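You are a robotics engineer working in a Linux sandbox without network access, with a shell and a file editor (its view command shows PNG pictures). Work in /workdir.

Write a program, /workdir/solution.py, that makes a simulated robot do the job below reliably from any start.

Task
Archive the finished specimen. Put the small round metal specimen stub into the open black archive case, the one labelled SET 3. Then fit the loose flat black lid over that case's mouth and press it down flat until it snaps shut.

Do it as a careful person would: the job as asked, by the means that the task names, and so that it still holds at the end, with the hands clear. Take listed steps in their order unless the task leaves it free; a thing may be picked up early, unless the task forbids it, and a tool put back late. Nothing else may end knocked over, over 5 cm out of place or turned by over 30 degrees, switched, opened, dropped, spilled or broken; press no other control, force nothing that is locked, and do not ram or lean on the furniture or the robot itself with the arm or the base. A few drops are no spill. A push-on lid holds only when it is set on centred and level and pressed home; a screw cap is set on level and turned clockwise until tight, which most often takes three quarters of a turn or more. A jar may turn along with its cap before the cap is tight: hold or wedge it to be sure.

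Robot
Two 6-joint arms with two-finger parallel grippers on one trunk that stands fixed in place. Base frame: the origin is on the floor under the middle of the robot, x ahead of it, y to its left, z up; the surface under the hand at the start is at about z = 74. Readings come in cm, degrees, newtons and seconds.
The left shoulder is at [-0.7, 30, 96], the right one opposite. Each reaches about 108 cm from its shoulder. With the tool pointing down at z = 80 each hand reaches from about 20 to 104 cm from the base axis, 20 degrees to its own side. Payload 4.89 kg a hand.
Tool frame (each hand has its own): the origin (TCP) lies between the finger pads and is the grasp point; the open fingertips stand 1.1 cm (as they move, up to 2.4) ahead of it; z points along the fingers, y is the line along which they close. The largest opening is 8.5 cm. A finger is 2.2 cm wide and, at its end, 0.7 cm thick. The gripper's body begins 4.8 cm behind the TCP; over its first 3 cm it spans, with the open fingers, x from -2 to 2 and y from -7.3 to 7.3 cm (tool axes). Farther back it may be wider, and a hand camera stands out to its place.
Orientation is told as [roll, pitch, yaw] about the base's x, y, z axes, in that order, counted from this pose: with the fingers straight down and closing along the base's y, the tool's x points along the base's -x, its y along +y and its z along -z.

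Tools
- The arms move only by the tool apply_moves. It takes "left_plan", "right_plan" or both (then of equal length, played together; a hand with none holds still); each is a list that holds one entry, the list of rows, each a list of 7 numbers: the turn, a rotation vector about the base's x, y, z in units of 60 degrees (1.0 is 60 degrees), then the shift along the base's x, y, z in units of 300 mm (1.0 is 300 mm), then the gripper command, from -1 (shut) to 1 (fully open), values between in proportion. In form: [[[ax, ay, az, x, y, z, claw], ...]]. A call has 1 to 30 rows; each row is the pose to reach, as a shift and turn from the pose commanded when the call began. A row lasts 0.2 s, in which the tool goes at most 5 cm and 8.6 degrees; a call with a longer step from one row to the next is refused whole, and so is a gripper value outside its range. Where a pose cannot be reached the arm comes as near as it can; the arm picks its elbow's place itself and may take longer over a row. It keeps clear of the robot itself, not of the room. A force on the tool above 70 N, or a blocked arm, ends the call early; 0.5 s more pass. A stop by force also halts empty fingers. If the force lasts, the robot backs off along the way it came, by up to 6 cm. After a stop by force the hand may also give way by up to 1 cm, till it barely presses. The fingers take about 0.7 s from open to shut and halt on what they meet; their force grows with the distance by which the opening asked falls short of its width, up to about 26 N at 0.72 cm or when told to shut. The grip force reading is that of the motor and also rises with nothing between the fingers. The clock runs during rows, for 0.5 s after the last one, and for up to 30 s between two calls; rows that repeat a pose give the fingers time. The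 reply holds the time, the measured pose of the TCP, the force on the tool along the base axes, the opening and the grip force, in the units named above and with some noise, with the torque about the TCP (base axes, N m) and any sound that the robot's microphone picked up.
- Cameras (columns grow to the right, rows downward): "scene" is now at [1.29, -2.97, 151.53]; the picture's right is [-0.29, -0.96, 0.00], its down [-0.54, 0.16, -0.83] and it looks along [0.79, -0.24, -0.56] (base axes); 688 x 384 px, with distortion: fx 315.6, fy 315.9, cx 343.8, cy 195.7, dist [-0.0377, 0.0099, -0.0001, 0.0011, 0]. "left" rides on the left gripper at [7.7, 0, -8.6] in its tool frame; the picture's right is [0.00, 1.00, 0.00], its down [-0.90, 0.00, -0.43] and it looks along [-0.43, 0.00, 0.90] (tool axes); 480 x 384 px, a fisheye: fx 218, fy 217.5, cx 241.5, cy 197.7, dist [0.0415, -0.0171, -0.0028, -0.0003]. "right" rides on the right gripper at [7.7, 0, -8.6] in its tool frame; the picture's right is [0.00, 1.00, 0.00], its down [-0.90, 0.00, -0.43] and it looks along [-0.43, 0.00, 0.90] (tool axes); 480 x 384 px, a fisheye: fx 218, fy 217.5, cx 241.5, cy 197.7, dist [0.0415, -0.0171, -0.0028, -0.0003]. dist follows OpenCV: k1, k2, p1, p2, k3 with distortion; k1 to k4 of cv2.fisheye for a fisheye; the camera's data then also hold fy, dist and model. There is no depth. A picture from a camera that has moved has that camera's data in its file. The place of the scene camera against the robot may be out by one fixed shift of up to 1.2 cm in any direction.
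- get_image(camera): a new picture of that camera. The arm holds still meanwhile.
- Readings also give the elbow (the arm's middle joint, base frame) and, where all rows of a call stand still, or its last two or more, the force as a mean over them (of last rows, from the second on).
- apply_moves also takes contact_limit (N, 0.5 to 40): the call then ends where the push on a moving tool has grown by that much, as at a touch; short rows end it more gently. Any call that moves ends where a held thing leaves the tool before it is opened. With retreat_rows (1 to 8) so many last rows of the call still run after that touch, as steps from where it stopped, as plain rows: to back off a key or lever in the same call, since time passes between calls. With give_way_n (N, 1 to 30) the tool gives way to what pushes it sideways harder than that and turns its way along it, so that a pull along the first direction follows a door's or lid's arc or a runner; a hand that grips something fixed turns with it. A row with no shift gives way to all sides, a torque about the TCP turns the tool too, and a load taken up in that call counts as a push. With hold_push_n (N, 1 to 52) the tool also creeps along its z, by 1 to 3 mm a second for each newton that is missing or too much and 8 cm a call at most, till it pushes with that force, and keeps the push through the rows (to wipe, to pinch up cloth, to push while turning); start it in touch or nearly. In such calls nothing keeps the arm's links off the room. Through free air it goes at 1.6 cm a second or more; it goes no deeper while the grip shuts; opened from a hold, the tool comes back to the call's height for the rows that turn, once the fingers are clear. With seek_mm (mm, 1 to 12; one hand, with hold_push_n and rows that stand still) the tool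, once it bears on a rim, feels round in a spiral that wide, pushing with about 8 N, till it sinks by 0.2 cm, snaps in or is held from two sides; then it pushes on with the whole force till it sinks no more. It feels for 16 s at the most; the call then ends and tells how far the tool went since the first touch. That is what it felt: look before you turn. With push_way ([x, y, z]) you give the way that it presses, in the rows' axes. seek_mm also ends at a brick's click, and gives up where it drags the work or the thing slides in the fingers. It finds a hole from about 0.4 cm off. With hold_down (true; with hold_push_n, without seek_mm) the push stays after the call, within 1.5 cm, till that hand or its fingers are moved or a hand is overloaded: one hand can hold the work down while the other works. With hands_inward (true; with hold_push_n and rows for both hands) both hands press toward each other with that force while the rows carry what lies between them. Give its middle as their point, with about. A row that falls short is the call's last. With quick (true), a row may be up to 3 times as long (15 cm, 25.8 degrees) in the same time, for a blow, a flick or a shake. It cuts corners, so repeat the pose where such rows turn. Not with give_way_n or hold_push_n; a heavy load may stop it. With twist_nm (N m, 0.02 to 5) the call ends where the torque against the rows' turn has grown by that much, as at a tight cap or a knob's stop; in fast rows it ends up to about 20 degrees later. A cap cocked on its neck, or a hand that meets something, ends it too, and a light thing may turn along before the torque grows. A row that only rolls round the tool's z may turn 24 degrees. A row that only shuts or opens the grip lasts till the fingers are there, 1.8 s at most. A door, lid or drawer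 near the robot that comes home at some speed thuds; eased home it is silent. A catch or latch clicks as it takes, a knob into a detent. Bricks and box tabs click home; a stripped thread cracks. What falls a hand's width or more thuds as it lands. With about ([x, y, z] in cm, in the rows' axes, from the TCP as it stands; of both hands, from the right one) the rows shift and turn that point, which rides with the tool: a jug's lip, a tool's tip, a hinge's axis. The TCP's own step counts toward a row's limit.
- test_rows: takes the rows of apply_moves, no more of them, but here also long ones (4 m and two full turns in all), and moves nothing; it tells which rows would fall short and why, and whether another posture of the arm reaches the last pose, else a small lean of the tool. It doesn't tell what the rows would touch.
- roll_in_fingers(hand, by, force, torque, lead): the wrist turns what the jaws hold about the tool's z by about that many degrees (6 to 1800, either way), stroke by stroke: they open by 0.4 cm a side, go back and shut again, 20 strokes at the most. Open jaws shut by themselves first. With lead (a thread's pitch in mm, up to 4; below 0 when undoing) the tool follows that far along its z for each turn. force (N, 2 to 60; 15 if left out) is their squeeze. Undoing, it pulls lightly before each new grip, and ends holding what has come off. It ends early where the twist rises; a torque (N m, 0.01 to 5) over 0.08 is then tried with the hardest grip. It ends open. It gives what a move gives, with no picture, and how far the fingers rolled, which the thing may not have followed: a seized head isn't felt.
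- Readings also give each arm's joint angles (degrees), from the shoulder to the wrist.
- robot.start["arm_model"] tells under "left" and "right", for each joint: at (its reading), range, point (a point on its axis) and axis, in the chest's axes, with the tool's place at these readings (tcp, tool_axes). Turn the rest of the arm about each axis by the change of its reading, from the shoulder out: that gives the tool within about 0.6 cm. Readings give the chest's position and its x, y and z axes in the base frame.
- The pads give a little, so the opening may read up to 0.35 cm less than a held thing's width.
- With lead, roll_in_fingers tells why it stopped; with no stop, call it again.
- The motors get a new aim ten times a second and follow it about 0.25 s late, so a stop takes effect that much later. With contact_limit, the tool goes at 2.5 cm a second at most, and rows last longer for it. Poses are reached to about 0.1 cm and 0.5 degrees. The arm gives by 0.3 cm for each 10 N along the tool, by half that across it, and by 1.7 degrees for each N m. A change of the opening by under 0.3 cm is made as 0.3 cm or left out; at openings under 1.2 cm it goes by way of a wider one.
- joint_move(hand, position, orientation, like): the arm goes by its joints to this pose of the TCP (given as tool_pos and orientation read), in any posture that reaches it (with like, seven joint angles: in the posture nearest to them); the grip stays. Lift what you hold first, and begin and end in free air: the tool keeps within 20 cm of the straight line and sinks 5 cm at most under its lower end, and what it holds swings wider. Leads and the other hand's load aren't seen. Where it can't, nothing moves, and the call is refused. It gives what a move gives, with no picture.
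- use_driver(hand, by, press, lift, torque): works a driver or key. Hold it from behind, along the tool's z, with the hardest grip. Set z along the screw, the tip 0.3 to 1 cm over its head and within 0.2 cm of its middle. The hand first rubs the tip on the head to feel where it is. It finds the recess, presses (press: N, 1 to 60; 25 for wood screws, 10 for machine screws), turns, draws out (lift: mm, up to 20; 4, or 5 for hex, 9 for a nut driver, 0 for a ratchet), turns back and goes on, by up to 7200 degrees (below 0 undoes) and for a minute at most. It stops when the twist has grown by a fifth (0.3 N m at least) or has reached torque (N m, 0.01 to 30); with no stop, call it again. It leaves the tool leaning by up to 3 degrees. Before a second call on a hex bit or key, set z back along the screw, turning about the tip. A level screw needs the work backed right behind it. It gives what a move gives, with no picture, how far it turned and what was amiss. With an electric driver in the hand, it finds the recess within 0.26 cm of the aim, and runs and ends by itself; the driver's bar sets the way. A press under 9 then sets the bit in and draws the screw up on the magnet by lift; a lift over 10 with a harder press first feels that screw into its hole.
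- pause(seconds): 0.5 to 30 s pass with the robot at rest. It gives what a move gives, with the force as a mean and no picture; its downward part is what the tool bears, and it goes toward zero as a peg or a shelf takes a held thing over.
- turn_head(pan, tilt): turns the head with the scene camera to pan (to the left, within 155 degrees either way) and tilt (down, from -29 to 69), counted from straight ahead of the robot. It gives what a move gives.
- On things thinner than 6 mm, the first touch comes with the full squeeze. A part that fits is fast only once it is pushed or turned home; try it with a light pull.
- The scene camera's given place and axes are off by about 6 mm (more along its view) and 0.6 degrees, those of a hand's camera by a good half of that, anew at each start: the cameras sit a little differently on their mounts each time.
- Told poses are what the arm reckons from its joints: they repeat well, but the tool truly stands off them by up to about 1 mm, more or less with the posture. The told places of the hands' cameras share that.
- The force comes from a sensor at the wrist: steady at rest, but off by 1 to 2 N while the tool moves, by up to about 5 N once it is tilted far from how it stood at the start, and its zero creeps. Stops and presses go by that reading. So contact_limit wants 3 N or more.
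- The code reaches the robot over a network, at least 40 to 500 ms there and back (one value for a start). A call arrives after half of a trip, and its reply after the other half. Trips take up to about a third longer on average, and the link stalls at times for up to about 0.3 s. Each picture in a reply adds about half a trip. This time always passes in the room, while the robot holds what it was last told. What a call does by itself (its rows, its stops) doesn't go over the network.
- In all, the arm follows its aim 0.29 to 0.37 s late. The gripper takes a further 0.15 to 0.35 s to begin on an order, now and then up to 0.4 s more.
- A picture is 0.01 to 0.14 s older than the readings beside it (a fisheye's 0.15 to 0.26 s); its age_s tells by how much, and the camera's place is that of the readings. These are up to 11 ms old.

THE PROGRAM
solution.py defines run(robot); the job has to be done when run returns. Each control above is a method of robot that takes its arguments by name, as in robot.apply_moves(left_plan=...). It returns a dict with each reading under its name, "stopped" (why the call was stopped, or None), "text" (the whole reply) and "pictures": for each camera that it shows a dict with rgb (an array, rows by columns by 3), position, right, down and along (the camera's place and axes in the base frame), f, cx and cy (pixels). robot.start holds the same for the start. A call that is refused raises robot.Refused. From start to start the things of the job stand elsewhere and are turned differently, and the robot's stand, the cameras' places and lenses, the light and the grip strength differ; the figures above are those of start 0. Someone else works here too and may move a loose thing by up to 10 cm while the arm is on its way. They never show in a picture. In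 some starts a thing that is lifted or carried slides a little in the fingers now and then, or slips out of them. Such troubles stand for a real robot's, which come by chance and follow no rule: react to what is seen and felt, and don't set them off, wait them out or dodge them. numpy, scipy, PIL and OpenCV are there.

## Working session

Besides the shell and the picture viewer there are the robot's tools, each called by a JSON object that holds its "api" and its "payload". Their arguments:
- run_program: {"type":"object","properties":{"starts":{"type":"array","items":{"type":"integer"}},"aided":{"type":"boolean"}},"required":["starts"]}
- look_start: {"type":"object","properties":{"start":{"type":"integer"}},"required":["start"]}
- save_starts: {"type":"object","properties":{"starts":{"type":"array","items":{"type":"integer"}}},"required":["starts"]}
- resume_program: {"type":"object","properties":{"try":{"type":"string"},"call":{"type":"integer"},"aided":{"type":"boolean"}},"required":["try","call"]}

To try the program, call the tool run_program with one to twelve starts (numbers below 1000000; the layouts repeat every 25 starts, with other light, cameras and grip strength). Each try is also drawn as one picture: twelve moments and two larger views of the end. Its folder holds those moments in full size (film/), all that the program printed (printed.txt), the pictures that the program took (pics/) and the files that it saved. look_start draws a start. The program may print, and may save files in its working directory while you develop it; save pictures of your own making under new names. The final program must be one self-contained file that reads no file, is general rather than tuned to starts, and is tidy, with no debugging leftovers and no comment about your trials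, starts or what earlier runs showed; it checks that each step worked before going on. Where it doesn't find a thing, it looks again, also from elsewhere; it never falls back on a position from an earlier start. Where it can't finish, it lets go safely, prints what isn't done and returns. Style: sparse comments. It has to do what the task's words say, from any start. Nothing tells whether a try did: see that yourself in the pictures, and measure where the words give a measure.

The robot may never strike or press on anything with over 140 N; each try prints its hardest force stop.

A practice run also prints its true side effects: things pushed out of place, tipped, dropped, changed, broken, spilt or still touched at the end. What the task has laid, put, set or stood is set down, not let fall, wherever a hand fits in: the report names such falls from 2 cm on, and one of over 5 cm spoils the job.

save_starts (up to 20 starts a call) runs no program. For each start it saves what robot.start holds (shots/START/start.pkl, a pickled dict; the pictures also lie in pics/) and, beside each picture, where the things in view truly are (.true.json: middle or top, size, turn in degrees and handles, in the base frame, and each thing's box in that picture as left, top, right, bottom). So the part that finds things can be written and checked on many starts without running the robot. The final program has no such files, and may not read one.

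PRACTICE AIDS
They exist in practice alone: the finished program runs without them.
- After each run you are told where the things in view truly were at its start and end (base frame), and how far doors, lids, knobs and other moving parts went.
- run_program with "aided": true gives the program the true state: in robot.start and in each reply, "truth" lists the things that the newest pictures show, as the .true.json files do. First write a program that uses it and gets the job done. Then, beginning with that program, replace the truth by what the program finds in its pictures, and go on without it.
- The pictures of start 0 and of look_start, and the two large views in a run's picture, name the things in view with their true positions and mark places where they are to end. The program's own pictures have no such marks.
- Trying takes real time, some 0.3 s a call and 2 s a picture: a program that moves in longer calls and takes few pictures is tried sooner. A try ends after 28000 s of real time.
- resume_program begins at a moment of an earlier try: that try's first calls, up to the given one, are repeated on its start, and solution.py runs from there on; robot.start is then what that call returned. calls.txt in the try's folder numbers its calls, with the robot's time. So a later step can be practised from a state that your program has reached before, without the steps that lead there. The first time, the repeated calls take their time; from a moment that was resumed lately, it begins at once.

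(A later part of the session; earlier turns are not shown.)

```bash
cd /workdir/dev; ls; wc -l p1_vision.py p2_model.py p3_job.py; cat mk.sh; cat spy.py; cat ed.py; cat p1_vision.py
```

```text
a.txt
b.txt
cam.py
close.pkl
e1.py
e10.py
e11.py
e12.py
e2.py
e3.py
e4.py
e5.py
e6.py
e7.py
e8.py
e9.py
ed.py
h.py
lay.py
layouts.pkl
lg.sh
lib0.py
mk.sh
mke.py
mkx.sh
p1_024.txt
p1_029.txt
p1_old.txt
p1_vision.py
p2_model.py
p2_old.txt
p3_024.txt
p3_029.txt
p3_job.py
p3_old.txt
room.py
room2.py
room3.py
room4.py
room5.py
show.py
sm.py
spy.py
stubdet.py
t1.py
t10.py
t11.py
t12.py
t13.py
t14.py
t15.py
t16.py
t17.py
t18.py
t2.py
t20.py
t21.py
t22.py
t23.py
t24.py
t25.py
t26.py
t27.py
t28.py
t29.py
t3.py
t30.py
t31.py
t32.py
t33.py
t34.py
t4.py
t5.py
t6.py
t7.py
t8.py
t9.py
x1.py
x2.py
x3.py
x4.py
x5.py
  439 p1_vision.py
  113 p2_model.py
  659 p3_job.py
 1211 total
cd /workdir/dev; cat p1_vision.py p2_model.py p3_job.py spy.py > ../solution.py; python3 -m py_compile ../solution.py


import pickle as _pickle, time as _time, traceback as _tb
np.set_printoptions(precision=2, suppress=True, linewidth=200)
_LOG = []
def log(*a):
    _LOG.append(' '.join(str(np.round(x, 2)) if isinstance(x, (float, np.floating, np.ndarray)) else str(x) for x in a))
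class _Spy:
    def __init__(s, r): s._r = r; s.start = r.start; s.Refused = r.Refused; s.rec = [('start', {}, r.start)]; s.n = 0
    def __getattr__(s, name):
        def f(**kw):
            g = getattr(s._r, name)(**kw); s.n += 1
            s.rec.append((name, kw, g))
            if name == 'get_image': _LOG.append(f'   #{s.n} image {kw["camera"]}')
            else:
                h = 'left' if 'left_plan' in kw else 'right'
                _LOG.append(f'   #{s.n} t{g["time_s"]} {name if name != "apply_moves" else ""} {h[0]} {g[h+"_tool_pos"]} {g[h+"_orientation"]} w{g[h+"_width"]} g{g[h+"_gripper_force"]} F{g[h+"_contact_force"]} {[k for k in kw if "plan" not in k] or ""} {(g["stopped"] or "")[:110]} {g.get("heard") or ""}')
            return g
        return f
_run = run
def run(robot):
    s = _Spy(robot)
    try:
        _run(s)
    except Exception:
        _LOG.append(_tb.format_exc()); raise
    finally:
        open('log.txt', 'w').write('\n'.join(_LOG) + '\n'); _pickle.dump(s.rec, open('rec.pkl', 'wb'))
class F:
    def __init__(s,n): s.n=n; s.s=open(n).read()
    def rep(s,a,b):
        assert s.s.count(a)==1,(s.s.count(a),a)
        s.s=s.s.replace(a,b); s.w()
    def cut(s,a,b,new):
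        i=s.s.index(a); j=s.s.index(b,i) if b else len(s.s); s.s=s.s[:i]+new+s.s[j:]; s.w()
    def w(s): open(s.n,'w').write(s.s)
V,M,J=F('p1_vision.py'),F('p2_model.py'),F('p3_job.py')
"""Put the specimen stub into the open archive case, then fit its lid and snap it shut.

Lengths are in cm and angles in degrees, in the base frame. A "spot" is (x, y, yaw) and
a "pose" is (x, y, z, roll, pitch, yaw), as the robot reads it out.
"""
import cv2
import numpy as np
from scipy.ndimage import gaussian_filter1d, map_coordinates
from scipy.optimize import least_squares
from scipy.spatial.transform import Rotation

TABLE = 74.0
LENGTH, WIDTH, HEIGHT, WALL = 17.0, 7.2, 18.4, 0.3
RIM = TABLE + HEIGHT
LID_THICK, LID_BEVEL, STAND_HEIGHT = 0.6, 0.17, 3.5
STUB_RADIUS, STUB_HEIGHT = 1.25, 1.8
LID_LEVELS = (TABLE + STAND_HEIGHT + LID_THICK, TABLE + LID_THICK)
BENCH_DEPTH, BENCH_SPAN = 45.0, 110.0
CASE_LEEWAY = (1, 1, 0, 0, 0, 5)

OPEN = 8.5
UP = np.array([0.0, 0.0, 1.0])
FINGERS_DOWN = np.diag([-1.0, 1.0, -1.0])


def turn(vector):
    return Rotation.from_rotvec(vector, degrees=True).as_matrix()


def wrap(angle, period=360.0):
    return (angle + period / 2) % period - period / 2


def place(spots, points):
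    """Points given in the frame of a spot or pose (or of many), in the base frame."""
    spots, points = np.asarray(spots, float), np.asarray(points, float)
    if spots.shape[-1] == 6:
        return spots[..., None, :3] + points @ np.swapaxes(attitude(spots), -1, -2)
    spots = spots[..., None, :]
    c, s = np.cos(np.radians(spots[..., 2])), np.sin(np.radians(spots[..., 2]))
    x = spots[..., 0] + c * points[:, 0] - s * points[:, 1]
    y = spots[..., 1] + s * points[:, 0] + c * points[:, 1]
    return np.stack([x, y, np.broadcast_to(points[:, 2], x.shape)], -1)


def at(spot, x, y, z):
    return place(spot, [[x, y, z]])[0]


def local(spot, points):
    return (np.asarray(points) - [spot[0], spot[1], 0.0]) @ turn(UP * spot[2])


def lattice(*axes):
    return np.stack(np.meshgrid(*axes, indexing="ij"), -1).reshape(-1, len(axes))


def around(middle, reach, step):
    return middle + np.arange(-reach, reach + step / 2, step)


def circle(radius, z):
    angles = np.radians(np.arange(0, 360, 10))
    return np.column_stack([radius * np.cos(angles), radius * np.sin(angles), np.full(len(angles), z)])


def tip_reach(width):
    """How far the fingertips stand ahead of the TCP at this opening."""
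    return float(np.interp(width, [2.4, 3.5, 5.0, 6.5, 7.2, OPEN], [2.42, 2.35, 2.16, 1.81, 1.62, 1.14]))


def corner_drop(lean):
    """How far a leaning fingertip's lower corner lies below its middle."""
    return 1.1 * abs(np.sin(np.radians(lean)))


def pose_at(point, yaw=0.0, pitch=0.0, roll=0.0):
    return np.array([*point, roll, pitch, yaw], float)


def spot_of(pose):
    return pose[[0, 1, 5]]


def attitude(pose):
    return Rotation.from_euler("xyz", np.asarray(pose)[..., 3:], degrees=True).as_matrix()


def compose(pose, inner):
    """A pose that is given in the frame of another, in the base frame."""
    angles = Rotation.from_matrix(attitude(pose) @ attitude(inner)).as_euler("xyz", degrees=True)
    return np.concatenate([pose[..., :3] + (attitude(pose) @ inner[..., :3, None])[..., 0], angles], -1)


def inverse(pose):
    angles = Rotation.from_matrix(attitude(pose).T).as_euler("xyz", degrees=True)
    return np.concatenate([-pose[:3] @ attitude(pose), angles])


def tool_axes(pose):
    return attitude(pose) @ FINGERS_DOWN


def shifted(pose, shift):
    return np.concatenate([pose[:3] + shift, pose[3:]])


def backed(pose, distance):
    return shifted(pose, -distance * tool_axes(pose)[:, 2])


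def same_place(one, other, tolerance):
    return np.linalg.norm(one[:2] - other[:2]) < tolerance and abs(wrap(one[5] - other[5], 180)) < 5 * tolerance


class View:
    """A picture with its camera. Places outside it or behind the hand read as NaN."""

    def __init__(self, picture, tool=None, width=OPEN):
        self.lens, self.tool, self.width = picture, tool, width
        self.grey = picture["rgb"].astype(np.float32).mean(2)
        self.bright = np.percentile(self.grey, 75)
        self.held_lid = None
        self.correct(np.zeros(6))

    def correct(self, error):
        """Apply a mounting error: a shift and a turn, both in the camera's own axes."""
        axes = np.column_stack([self.lens[key] for key in ("right", "down", "along")])
        self.eye = self.lens["position"] + axes @ error[:3]
        self.axes = axes @ turn(error[3:])

    def pixels(self, points):
        x, y, z = np.moveaxis((points - self.eye) @ self.axes, -1, 0)
        lens, k = self.lens, self.lens["dist"]
        r = np.hypot(x, y) + 1e-9
        angle = np.arctan2(r, z)
        if lens["model"] == "fisheye":
            scale = angle * np.polyval([k[3], k[2], k[1], k[0], 1], angle ** 2) / r
        else:
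            r2 = np.tan(np.minimum(angle, 1.1)) ** 2
            scale = np.polyval([k[4], k[1], k[0], 1], r2) * np.sqrt(r2) / r
        return lens["f"] * x * scale + lens["cx"], lens["fy"] * y * scale + lens["cy"], angle

    def through(self, points, z):
        """Where the lines of sight to these points cross the level z."""
        return self.eye + (points - self.eye) * (z - self.eye[2]) / (points[..., 2:] - self.eye[2])

    def hidden(self, points):
        if self.tool is None:
            return False
        axes = tool_axes(self.tool)
        eye = (self.eye - self.tool[:3]) @ axes
        dx, dy, dz = np.moveaxis((points - self.eye) @ axes, -1, 0)
        half, tip = self.width / 2, tip_reach(self.width)
        hidden = -dx > 1.35 * dz
        for x in (-1.4, 0.0, 1.4):
            t = (x - eye[0]) / np.minimum(dx, -1e-6)
            y, z = np.abs(eye[1] + t * dy), eye[2] + t * dz
            hidden |= (z < tip + 0.6) & (y > half - 0.5) & (y < half + 1.7)
            hidden |= (z < tip - 2.2) & (y > half - 0.5 + 0.9 * np.minimum(z - tip + 3.0, 0)) & (y < 9.0)
        if self.held_lid is not None:
            eye, rays = (self.eye - self.held_lid[:3]) @ attitude(self.held_lid), (points - self.eye) @ attitude(self.held_lid)
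            x, y, _ = np.moveaxis(eye - rays * eye[2] / np.minimum(rays[..., 2:], -1e-6), -1, 0)
            hidden |= (np.abs(x) < LENGTH / 2 + 1.5) & (np.abs(y) < WIDTH / 2 + 0.5)
        return hidden

    def sample(self, points, image=None):
        u, v, angle = self.pixels(points)
        values = map_coordinates(self.grey if image is None else image, [v, u], order=1, cval=np.nan)
        return np.where((angle > 1.04) | self.hidden(points), np.nan, values)

    def shade(self):
        """Logarithmic brightness, so that differences do not depend on the exposure."""
        return np.log(cv2.GaussianBlur(self.grey, (0, 0), 0.7) + 0.06 * self.bright)


def contrast(views, pairs, spots, scale=0.4, floor=-1.0):
    """For each spot, how well the first point of every pair looks lighter than the second."""
    pairs, total = np.asarray(pairs, float), np.zeros(len(spots))
    for view in views:
        shade = view.shade()
        for i in range(0, len(spots), 2000):
            light, dark = (view.sample(place(spots[i:i + 2000], pairs[:, k]), shade) for k in (0, 1))
            total[i:i + 2000] += np.nan_to_num(np.tanh((light - dark) / scale)).clip(floor).mean(1)
    return total / len(views)


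def best_spot(views, pairs, spots, scale=0.4, floor=-1.0):
    scores = contrast(views, pairs, spots, scale, floor)
    return spots[scores.argmax()], scores.max()


def peak_spot(views, pairs, spots, scale):
    """The middle of the best-scoring spots, which is finer than their spacing."""
    scores = contrast(views, pairs, spots, scale)
    weights = np.maximum(scores - 0.9 * scores.max(), 1e-9)
    return weights @ spots / weights.sum(), scores.max()


def outline(inset, z, spacing=2.0):
    """Points round a case-sized rectangle, moved inward by inset, and the outward normals there."""
    a, b = LENGTH / 2, WIDTH / 2
    long, short = (np.linspace(1 - h, h - 1, int(round(2 * h / spacing))) for h in (a, b))
    rows = [(x, s * (b - inset), z, 0, s, 0) for s in (-1, 1) for x in long]
    rows += [(s * (a - inset), y, z, s, 0, 0) for s in (-1, 1) for y in short]
    return np.hsplit(np.array(rows, float), 2)


def bench_pairs(gap):
    """Light and dark points either side of the bench's edges and of the two shut cases."""
    top = RIM + LID_THICK
    pairs = [((gap, y, TABLE), (0, y, TABLE - gap)) for y in np.arange(3, 75, 6)]
    pairs += [((BENCH_DEPTH - gap, y, TABLE), (BENCH_DEPTH + gap, y, TABLE)) for y in np.arange(45, 90, 5)]
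    pairs += [((x, gap, TABLE), (x, -gap, TABLE)) for x in np.arange(2, 44, 4)]
    pairs += [((x, 29.6 + gap, top), (x, 29.6 - gap, top)) for x in np.arange(24, 40, 3)]
    pairs += [((22.5, 14.2 - gap, z), (22.5, 14.2 + gap, z)) for z in (76, 79, 82)]
    pairs += [((22.5, 29.6 + gap, z), (22.5, 29.6 - gap, z)) for z in (76, 79, 82, 85, 92)]
    for y in (16.0, 17.8, 19.6, 24.2, 26.0, 27.8):
        pairs += [((39.5 + gap, y, top), (39.5 - gap, y, top)), ((22.5, y, 89.3), (22.5, y, 86.2)),
                  ((22.5, y, 89.3), (22.5, y, 92.0))]
    return pairs


def find_bench(views, near=None):
    """The spot of the bench's front right corner and how clearly it is seen."""
    if near is None:
        near, _ = best_spot(views, bench_pairs(1.3), lattice(around(50, 24, 1.5), around(-30, 30, 1.5), around(0, 9, 3)))
    fine = lattice(around(near[0], 2.4, 0.3), around(near[1], 2.4, 0.3), around(near[2], 2.5, 0.5))
    return peak_spot(views, bench_pairs(0.6), fine, 0.6)


def border_pairs(z, inside, outside):
    inner, normal = outline(inside, z)
    return np.stack([inner + normal * (inside + outside), inner], 1)


def bench_spots(bench, xs, ys, yaws):
    grid = lattice(xs, ys, yaws)
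    return np.column_stack([place(bench, grid)[:, :2], grid[:, 2] + bench[2]])


def off_shut_cases(bench, spots):
    x, y, _ = local(bench, spots).T
    return spots[(x < 19) | (y < 11.5) | (y > 43)]


def sharpen(views, pairs, spot, reach=1.5, floor=-1.0):
    spots = lattice(around(spot[0], reach, 0.25), around(spot[1], reach, 0.25), around(spot[2], 9, 1.5))
    return best_spot(views, pairs, spots, floor=floor)[0]


def find_case(views, bench):
    """The spot of a case-sized mouth that is nearly black, and darker than what lies round it."""
    spots = off_shut_cases(bench, bench_spots(bench, np.arange(0, BENCH_DEPTH), np.arange(-2, 32), np.arange(-90, 90, 7.5)))
    inside = place(spots, lattice([-6, -2, 2, 6], [-1.5, 1.5], [RIM]))
    scores = contrast(views, border_pairs(RIM, WALL + 0.7, 0.7), spots, 0.6)
    for view in views:
        darker = np.log(0.26 * view.bright) - view.sample(inside, view.shade())
        scores += 0.5 * np.nan_to_num(np.tanh(darker / 0.4)).mean(1) / len(views)
    return spots[scores.argmax()]


def mouth_shows(view, case):
    """The share of the case's mouth, as far as it is in view, that looks black."""
    shades = view.sample(place(case, lattice(np.arange(-7.5, 8), [-2.5, -1, 1, 2.5], [0])))
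    return (shades < 0.26 * view.bright).sum() / max(np.isfinite(shades).sum(), 1)


def stub_shows_inside(view, case):
    """Whether a stub-sized light disc or ring stands out from the grain on the case's black floor."""
    middles = place(case, lattice(around(0, 7, 0.15), around(0, 2.1, 0.15), [2 - HEIGHT]))
    x, y, _ = local(spot_of(case), view.through(middles, RIM)).T
    middles = middles[(np.abs(x) < LENGTH / 2 - 1.5) & (np.abs(y) < WIDTH / 2 - 1.5)]
    grey = cv2.GaussianBlur(view.grey, (0, 0), 0.6)
    rim, floor = (view.sample(middles[:, None] + circle(radius, 0), grey).mean(1) for radius in (1.15, 1.6))
    steps = (rim - floor)[np.isfinite(rim - floor)]
    return len(steps) > 300 and steps.max() - np.median(steps) > 7.1 * np.median(np.abs(steps - np.median(steps)))


def trace(view, face, open_top):
    """Rays, in the camera's axes, to the edge of a lid's top face or the inner edge of a case's rim."""
    points, normals = outline(WALL * open_top, 0, 1.3)
    if not open_top:
        # Where the camera sees the lid's side, the outline is that side's lower edge.
        facing = (((view.eye - face[:3]) @ attitude(face) - points) * normals).sum(1) > 0
        points[:, 2] = np.where(facing, LID_BEVEL - LID_THICK, -LID_BEVEL)
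    offsets, along = around(0, 0.64, 0.04), np.linspace(-0.55, 0.55, 9)
    strips = (points[:, None, None] + normals[:, None, None] * offsets[:, None, None]
              + np.cross(UP, normals)[:, None, None] * along[:, None])
    profiles = view.sample(face[:3] + strips @ attitude(face).T).mean(2)
    seen = np.isfinite(profiles).all(1)
    points, normals, profiles = points[seen], normals[seen], profiles[seen]
    if open_top and seen.any():
        # Capping at the rim's own brightness hides the stronger outer edge.
        profiles = np.minimum(profiles, np.median(profiles[:, np.searchsorted(offsets, WALL / 2)]))
    if not open_top:
        # Over the black mouth the lid is the lighter side of its edge.
        profiles = profiles * np.where(profiles.min(1) < 0.55 * profiles[:, :4].mean(1), -1, 1)[:, None]
    slope = gaussian_filter1d(profiles, 1.3, axis=1, order=1, mode="nearest")
    peaks = slope.max(1, keepdims=True)
    weights = np.maximum(slope - 0.6 * peaks, 1e-9) * (np.abs(offsets - offsets[slope.argmax(1), None]) < 0.17)
    found = points + normals * (weights @ offsets / weights.sum(1))[:, None]
    rays = (face[:3] + found @ attitude(face).T - view.eye) @ view.axes
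    clear = peaks[:, 0] > (0.006 if open_top else 0.025) * view.bright
    return rays[clear], points[clear], normals[clear], seen.sum() if open_top else clear.sum()


def edge_errors(view, face, rays, points, normals):
    eye, rays = (view.eye - face[:3]) @ attitude(face), rays @ view.axes.T @ attitude(face)
    return ((eye - rays * (eye[2] - points[:, 2:]) / rays[:, 2:] - points) * normals).sum(1)


def fit_face(views, face, leeway, open_top, calibrate=False):
    """Fit a rim or lid top to its edges. Gives its pose, or None, and the camera's error if asked for."""
    guess, leeway = face, np.maximum(leeway, 1e-4)
    scale = np.concatenate([leeway, [0.3] * 3 + [0.35] * 3 if calibrate else []])
    unknown = np.zeros(len(scale))

    def errors(unknown):
        values = unknown * scale
        for view in views if calibrate else []:
            view.correct(values[6:])
        return [edge_errors(view, compose(guess, values[:6]), *edges[:3]) for view, edges in zip(views, traces)]

    for _ in range(4):
        traces = [trace(view, face, open_top) for view in views]
        unknown = least_squares(lambda u: np.concatenate(errors(u) + [0.02 * u]), unknown, loss="cauchy", f_scale=0.06).x
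        face = compose(guess, unknown[:6] * leeway)
    good = np.abs(np.concatenate(errors(unknown))) < 0.13
    sides = np.abs(np.concatenate([edges[2] for edges in traces])[good]).sum(0)
    sound = good.sum() >= 0.6 * sum(edges[3] for edges in traces) and sides[0] >= 3 and sides[1] >= (8 if open_top else 5)
    return (face if sound else None), (unknown * scale)[6:]


def measure_case(view, bench, expected):
    """The pose of the open case's rim, where it is expected or else anywhere on the bench, or None."""
    for search in (lambda: spot_of(expected), lambda: find_case([view], bench)):
        spot = sharpen([view], border_pairs(RIM, WALL + 0.2, -WALL / 2), search())
        case, _ = fit_face([view], pose_at((*spot[:2], RIM), spot[2]), CASE_LEEWAY, True)
        if case is not None:
            return case
    return None


def fit_lid(views, near, reach):
    """The pose of a level lid's top face within reach of this one, or None."""
    pairs = border_pairs(near[2], 0.25, 0.25)
    spot = sharpen(views, np.concatenate([pairs, pairs[:, ::-1]]), spot_of(near), reach, 0.0)
    return fit_face(views, pose_at((*spot[:2], near[2]), spot[2]), CASE_LEEWAY, False)[0]


def find_lid(views, bench):
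    """The pose of a lid-sized dark top on the stand or the bench, or None."""
    spots = off_shut_cases(bench, bench_spots(bench, np.arange(0, BENCH_DEPTH), np.arange(0, 40), np.arange(-90, 90, 7.5)))
    found = [(*best_spot(views, border_pairs(z, 0.8, 0.8), spots, 0.6, 0.0), z) for z in LID_LEVELS]
    spot, score, z = max(found, key=lambda item: item[1])
    log("find lid", spot, z, score)
    if score < 0.52:
        return None
    spot = sharpen(views, border_pairs(z, 0.25, 0.25), spot, floor=0.0)
    return pose_at((*spot[:2], z), spot[2])


def box_distance(points, box):
    spot, low, high, margin = box
    points = local(spot, points)
    return np.linalg.norm(np.maximum(np.maximum(np.subtract(low, points), points - high), 0), axis=-1) - margin


def screened(eye, points, box):
    """Whether the box, a little enlarged, stands between the eye and each point."""
    spot, low, high, margin = box
    eye = local(spot, eye)
    rays = local(spot, points) - eye + 1e-9
    enter, leave = (np.subtract(low, margin + 0.4) - eye) / rays, (np.add(high, margin + 0.4) - eye) / rays
    first, last = np.minimum(enter, leave).max(-1), np.maximum(enter, leave).min(-1)
    return (first < last) & (first < 1) & (last > 0)


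def mounting_error(picture, tool, width):
    """The shift of a hand's camera that puts the pads where they are seen; zero if they do not show well."""
    half, tip = width / 2, tip_reach(width) - 0.2
    edge = [(x, tip) for x in (-0.6, 0, 0.6)] + [(-1.12, z) for z in tip - np.arange(0.5, 3.4, 0.7)]
    pairs = [((x, half - 0.15, z), (x, half + 0.15, z)) for x, z in edge]
    pairs += [((1.18, y, tip + 0.1), (0.78, y, tip - 0.1)) for y in half + np.linspace(0.1, 0.6, 4)]
    pairs = np.concatenate([pairs, np.multiply(pairs, [1, -1, 1])]) @ FINGERS_DOWN
    view = View(picture)
    shifts = lattice(around(0, 0.9, 0.06), around(0, 0.9, 0.06), around(0, 0.9, 0.3)) @ view.axes.T
    seen, score = peak_spot([view], pairs, tool + np.pad(shifts, ((0, 0), (0, 3))), 0.6)
    return np.pad((tool - seen)[:3] @ view.axes, (0, 3)) * (score > 0.7)


def upright_stub(view, near):
    """The middle of the stub near this point, from the black disc on its top; None if that does not show."""
    pairs = np.stack([circle(radius, near[2] + 0.78) for radius in (1.4, 1.0)], 1)
    spot, score = peak_spot([view], pairs, lattice(around(near[0], 3, 0.1), around(near[1], 3, 0.1), [0]), 0.4)
    return np.array([*spot[:2], near[2]]) if score > 0.65 else None


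def outline_scores(plan):
    """How well a closed, stub-sized outline of any shade shows round each millimetre cell of a plan view."""
    dx, dy = np.gradient(cv2.GaussianBlur(plan, (5, 5), 1.3), 0.1)
    # Squaring the gradient makes light-to-dark and dark-to-light edges count alike.
    edges = np.nan_to_num((dx + 1j * dy) ** 2) / (np.nan_to_num(dx ** 2 + dy ** 2) + 0.01)
    cells, scores = np.add.outer(around(0, 2, 0.1), 1j * around(0, 2, 0.1)), 0.0
    # On end the stub looks round, on its side nearly square.
    for corners, heading in ((0, 0), (0.11, 0), (0.11, 30), (0.11, 60)):
        gap = np.abs(cells) - STUB_RADIUS - corners * (1 + np.cos(4 * (np.angle(cells) - np.radians(heading))))
        normals, sectors = np.arctan2(*np.gradient(gap)[::-1]), []
        for way in np.exp(1j * np.radians(np.arange(0, 360, 60))):
            weights = np.exp(-(gap / 0.3) ** 2 - (1.5 * np.angle(cells / way)) ** 2)
            kernel = weights / weights.sum() * np.exp(2j * normals)
            sectors.append(cv2.filter2D(edges.real, -1, kernel.real) + cv2.filter2D(edges.imag, -1, kernel.imag))
        scores = np.maximum(scores, np.mean(sectors, 0) - 0.6 * np.std(sectors, 0))
    return scores


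def stub_candidates(view, surface, screens, near=None):
    """Rows of (x, y, z, score) for what may be the stub on top of the surface box, perhaps only near a point."""
    spot, low, high, _ = surface
    low, high = np.add(low, [0.4, 0.4, 0]), np.subtract(high, [0.4, 0.4, 0])
    middle, reach = (low, BENCH_SPAN) if near is None else (local(spot, near), 12)
    xs, ys = (np.arange(max(low[k], middle[k] - reach) - 2, min(high[k], middle[k] + reach) + 2, 0.1) for k in (0, 1))
    if min(len(xs), len(ys)) < 42:
        return []
    points = place(spot, lattice(xs, ys, [high[2] + 1.3])).reshape(len(xs), len(ys), 3)
    plan = view.sample(points, np.log(view.grey + 0.06 * view.bright))
    behind = view.through(points, high[2])
    plan[box_distance(behind, (spot, low, high, 0)) > 0.01] = np.nan
    for box in screens:
        plan[screened(view.eye, behind, box)] = np.nan
    scores = outline_scores(plan)
    peaks = (scores == cv2.dilate(scores, np.ones((25, 25)))) & (scores > 0.1)
    found = []
    for i, j in np.argwhere(peaks[20:-20, 20:-20]) + 20:
        patch = np.s_[i - 9:i + 10, j - 9:j + 10]
        weights = np.maximum(scores[patch] - 0.4 * scores[i, j], 0)
        found.append((*np.tensordot(weights / weights.sum(), points[patch], 2)[:2], high[2] + STUB_HEIGHT / 2, scores[i, j]))
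    return found
```

```bash
cd /workdir/dev; cat p2_model.py
```

```text
# Fixtures, measured from the bench's front right corner: (low corner, high corner, margin).
FIXTURES = {
    "binder": ((12.5, 33.0, TABLE), (37.5, 40.0, TABLE + 29), 0),
    "shut cases": ((22.5, 14.2, TABLE), (39.5, 29.6, RIM + LID_THICK), 0),
    "stand": ((5.5, 19.0, TABLE), (14.5, 25.0, TABLE + STAND_HEIGHT), 0),
    "duct": ((44.0, -50, 87), (60, 200, 98.5), 0),
    "wall": ((48.5, -200, 0), (60, 200, 250), 0),
    "coater": ((-14, -50, 60), (36, -12.5, 92), 0),
    "chamber": ((18.8, -27.5, 92), (18.8, -27.5, 114), 11.3),
    "chamber handle": ((4.5, -32, 113), (23, -23, 120), 0),
    "post": ((21, -18, 92), (25.5, -14, 110.3), 0),
    "cable foot": ((27.8, -14, 93), (29, -9, 102), 0.5),
    "cable": ((27.2, -14, 102), (29, -6.1, 112), 0.5),
    "cable arch": ((28.3, -25, 112), (29, -9, 117), 0.5),
}

SIDE = {"left": 1.0, "right": -1.0}
SHOULDER = np.array([6.0, 42.0, 96.0])
UPPER_ARM, FOREARM, WRIST_ACROSS, WRIST_AHEAD, WRIST_BACK = 42.5, 39.2, 12.7, 10.0, 24.2


def hand_spheres(width):
    """The gripper, its camera and the last link as rows of (x, y, z, radius) in the tool frame."""
    half, tip = width / 2, tip_reach(width)
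    side = [(x, half + 0.35, tip - 0.4, 0.4) for x in (-0.7, 0.7)]
    side += [(x, half + 0.7, tip - z, 0.7) for x in (-0.45, 0.45) for z in (1.4, 2.6)]
    side += [(0, half + 1.0, tip - 4.2, 1.4), (0, 2.0, -6.5, 2.1), (-4.3, 1.1, -9.8, 1.5), (-4.3, 1.1, -11.5, 1.5)]
    side += list(np.linspace((0, half + 2.2, tip - 5.2, 1.5), (0, 5.0 + 0.2 * half, -6.3 - 0.6 * half, 1.6), 4))
    rows = side + [(x, -y, z, r) for x, y, z, r in side]
    rows += [(8.4, 0, -10.1, 2.4), (5.5, 0, -11.5, 1.6)] + [(0, 0, z, 4.0) for z in (-11.5, -14, -16.5, -19, -23, -26)]
    return np.array(rows)


def arm_spheres(hand, poses, carried):
    """Centres and radii of spheres that cover the arm at each pose, and the reach it has to spare."""
    axes, tcp = tool_axes(poses), poses[:, :3]
    shoulder = SHOULDER * [1, SIDE[hand], 1]
    last = tcp - WRIST_BACK * axes[:, :, 2]
    dx, dy = (last - shoulder)[:, :2].T
    heading = np.arctan2(dy, dx) + SIDE[hand] * np.arcsin(np.minimum(13.3 / np.hypot(dx, dy), 1))
    ahead = np.column_stack([np.cos(heading), np.sin(heading), 0 * heading])
    left = np.cross(UP, ahead)
    link = np.cross(axes[:, :, 2], left)
    middle = last - WRIST_AHEAD * link / np.linalg.norm(link, axis=1, keepdims=True)
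    first = middle + WRIST_ACROSS * SIDE[hand] * left
    out, rise = ((first - shoulder) * ahead).sum(1), first[:, 2] - shoulder[2]
    span = np.hypot(out, rise)
    lift = np.arctan2(rise, out) + np.arccos(np.minimum((UPPER_ARM ** 2 + span ** 2 - FOREARM ** 2) / (2 * UPPER_ARM * span), 1))
    elbow = shoulder + UPPER_ARM * (np.cos(lift)[:, None] * ahead + np.sin(lift)[:, None] * UP)
    covers = ((last, middle, (0.4, 0.8)), (middle, first, (-0.15, 0.15, 0.5, 0.85, 1.16)), (first, elbow, np.arange(0.1, 0.8, 0.1)))
    links = [a + t * (b - a) for a, b, steps in covers for t in steps]
    bulge = [middle + t * (first - middle) + 4.4 * (np.cos(a) * ahead + np.sin(a) * UP)
             for t in (0.75, 1.0, 1.2) for a in np.radians([-90, -60, -30, 0, 30])]
    centres = np.concatenate([tcp[:, None] + carried[:, :3] @ axes.transpose(0, 2, 1), np.stack(links + bulge, 1)], 1)
    return centres, np.concatenate([carried[:, 3], [4.1] * len(links), [3.2] * len(bulge)]), UPPER_ARM + FOREARM - span


def clearance(hand, poses, carried, boxes):
    """The least gap between the arm and the boxes at each pose; negative where it is out of reach."""
    centres, radii, spare = arm_spheres(hand, np.atleast_2d(poses), carried)
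    gaps = np.min([(box_distance(centres, box) - radii).min(1) for box in boxes], 0)
    return np.where(spare > 0.8, gaps, -5.0)


def slab(spot, low, high):
    return spot, (-LENGTH / 2, -WIDTH / 2, low), (LENGTH / 2, WIDTH / 2, high), 0


def walls(spot):
    a, b = LENGTH / 2, WIDTH / 2
    corners = [((-a, y, TABLE), (a, y + WALL, RIM)) for y in (-b, b - WALL)]
    corners += [((x, -b, TABLE), (x + WALL, b, RIM)) for x in (-a, a - WALL)]
    return [(spot, low, high, 0) for low, high in corners]


def between(start, end, count):
    return start + np.linspace(0, 1, count + 1)[1:, None] * (end - start)


def stride(start, end):
    return np.linalg.norm(end[:3] - start[:3]) + 0.15 * np.abs(end[3:] - start[3:]).sum()


def fall_risk(poses, bench):
    """A cost for carrying something high up or near the bench's edges."""
    x, y, z = local(bench, poses[:, :3]).T
    return (0.08 * (z - TABLE) + 0.3 * np.maximum(8 - np.minimum(x, y), 0)).sum()


def route(hand, start, goal, carried, boxes, bench, loaded):
    """Corner poses of a short way to the goal that keeps clear of the boxes, or None."""
    level = max(start[2], goal[2])
    ways = [[goal]]
    for z in [level] + [z for z in (82, 90, 99, 104, 110, 116, 122) if z > level]:
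        up, down = shifted(start, UP * (z - start[2])), shifted(goal, UP * (z - goal[2]))
        ways += [[up, down, goal], [up, np.concatenate([down[:3], up[3:]]), down, goal]]
    ways += [[np.concatenate([point, [level], goal[3:]]), goal] for point in between(start[:2], goal[:2], 5)[:-1]]
    for point in place(bench, lattice([3, 5, 8, 14, 20, 26, 32, 38], np.arange(4, 72, 6), [level])):
        ways += [[np.concatenate([point, angles]), goal] for angles in (start[3:], goal[3:])]
    paths = [np.concatenate([between(a, b, int(stride(a, b)) + 1) for a, b in zip([start] + way, way)]) for way in ways]
    costs = [len(path) + 2 * len(way) + loaded * fall_risk(path, bench) for way, path in zip(ways, paths)]
    need = min(1.0, clearance(hand, np.array([start, goal]), carried, boxes).min() - 0.2)
    best, lowest = None, np.inf
    for i in np.argsort(costs):
        if costs[i] >= lowest:
            break
        gaps = clearance(hand, paths[i], carried, boxes)
        cost = costs[i] + (np.maximum(2.5 - gaps, 0) ** 2).sum()
        if gaps.min() > need and cost < lowest:
            best, lowest = ways[i], cost
    return best
```

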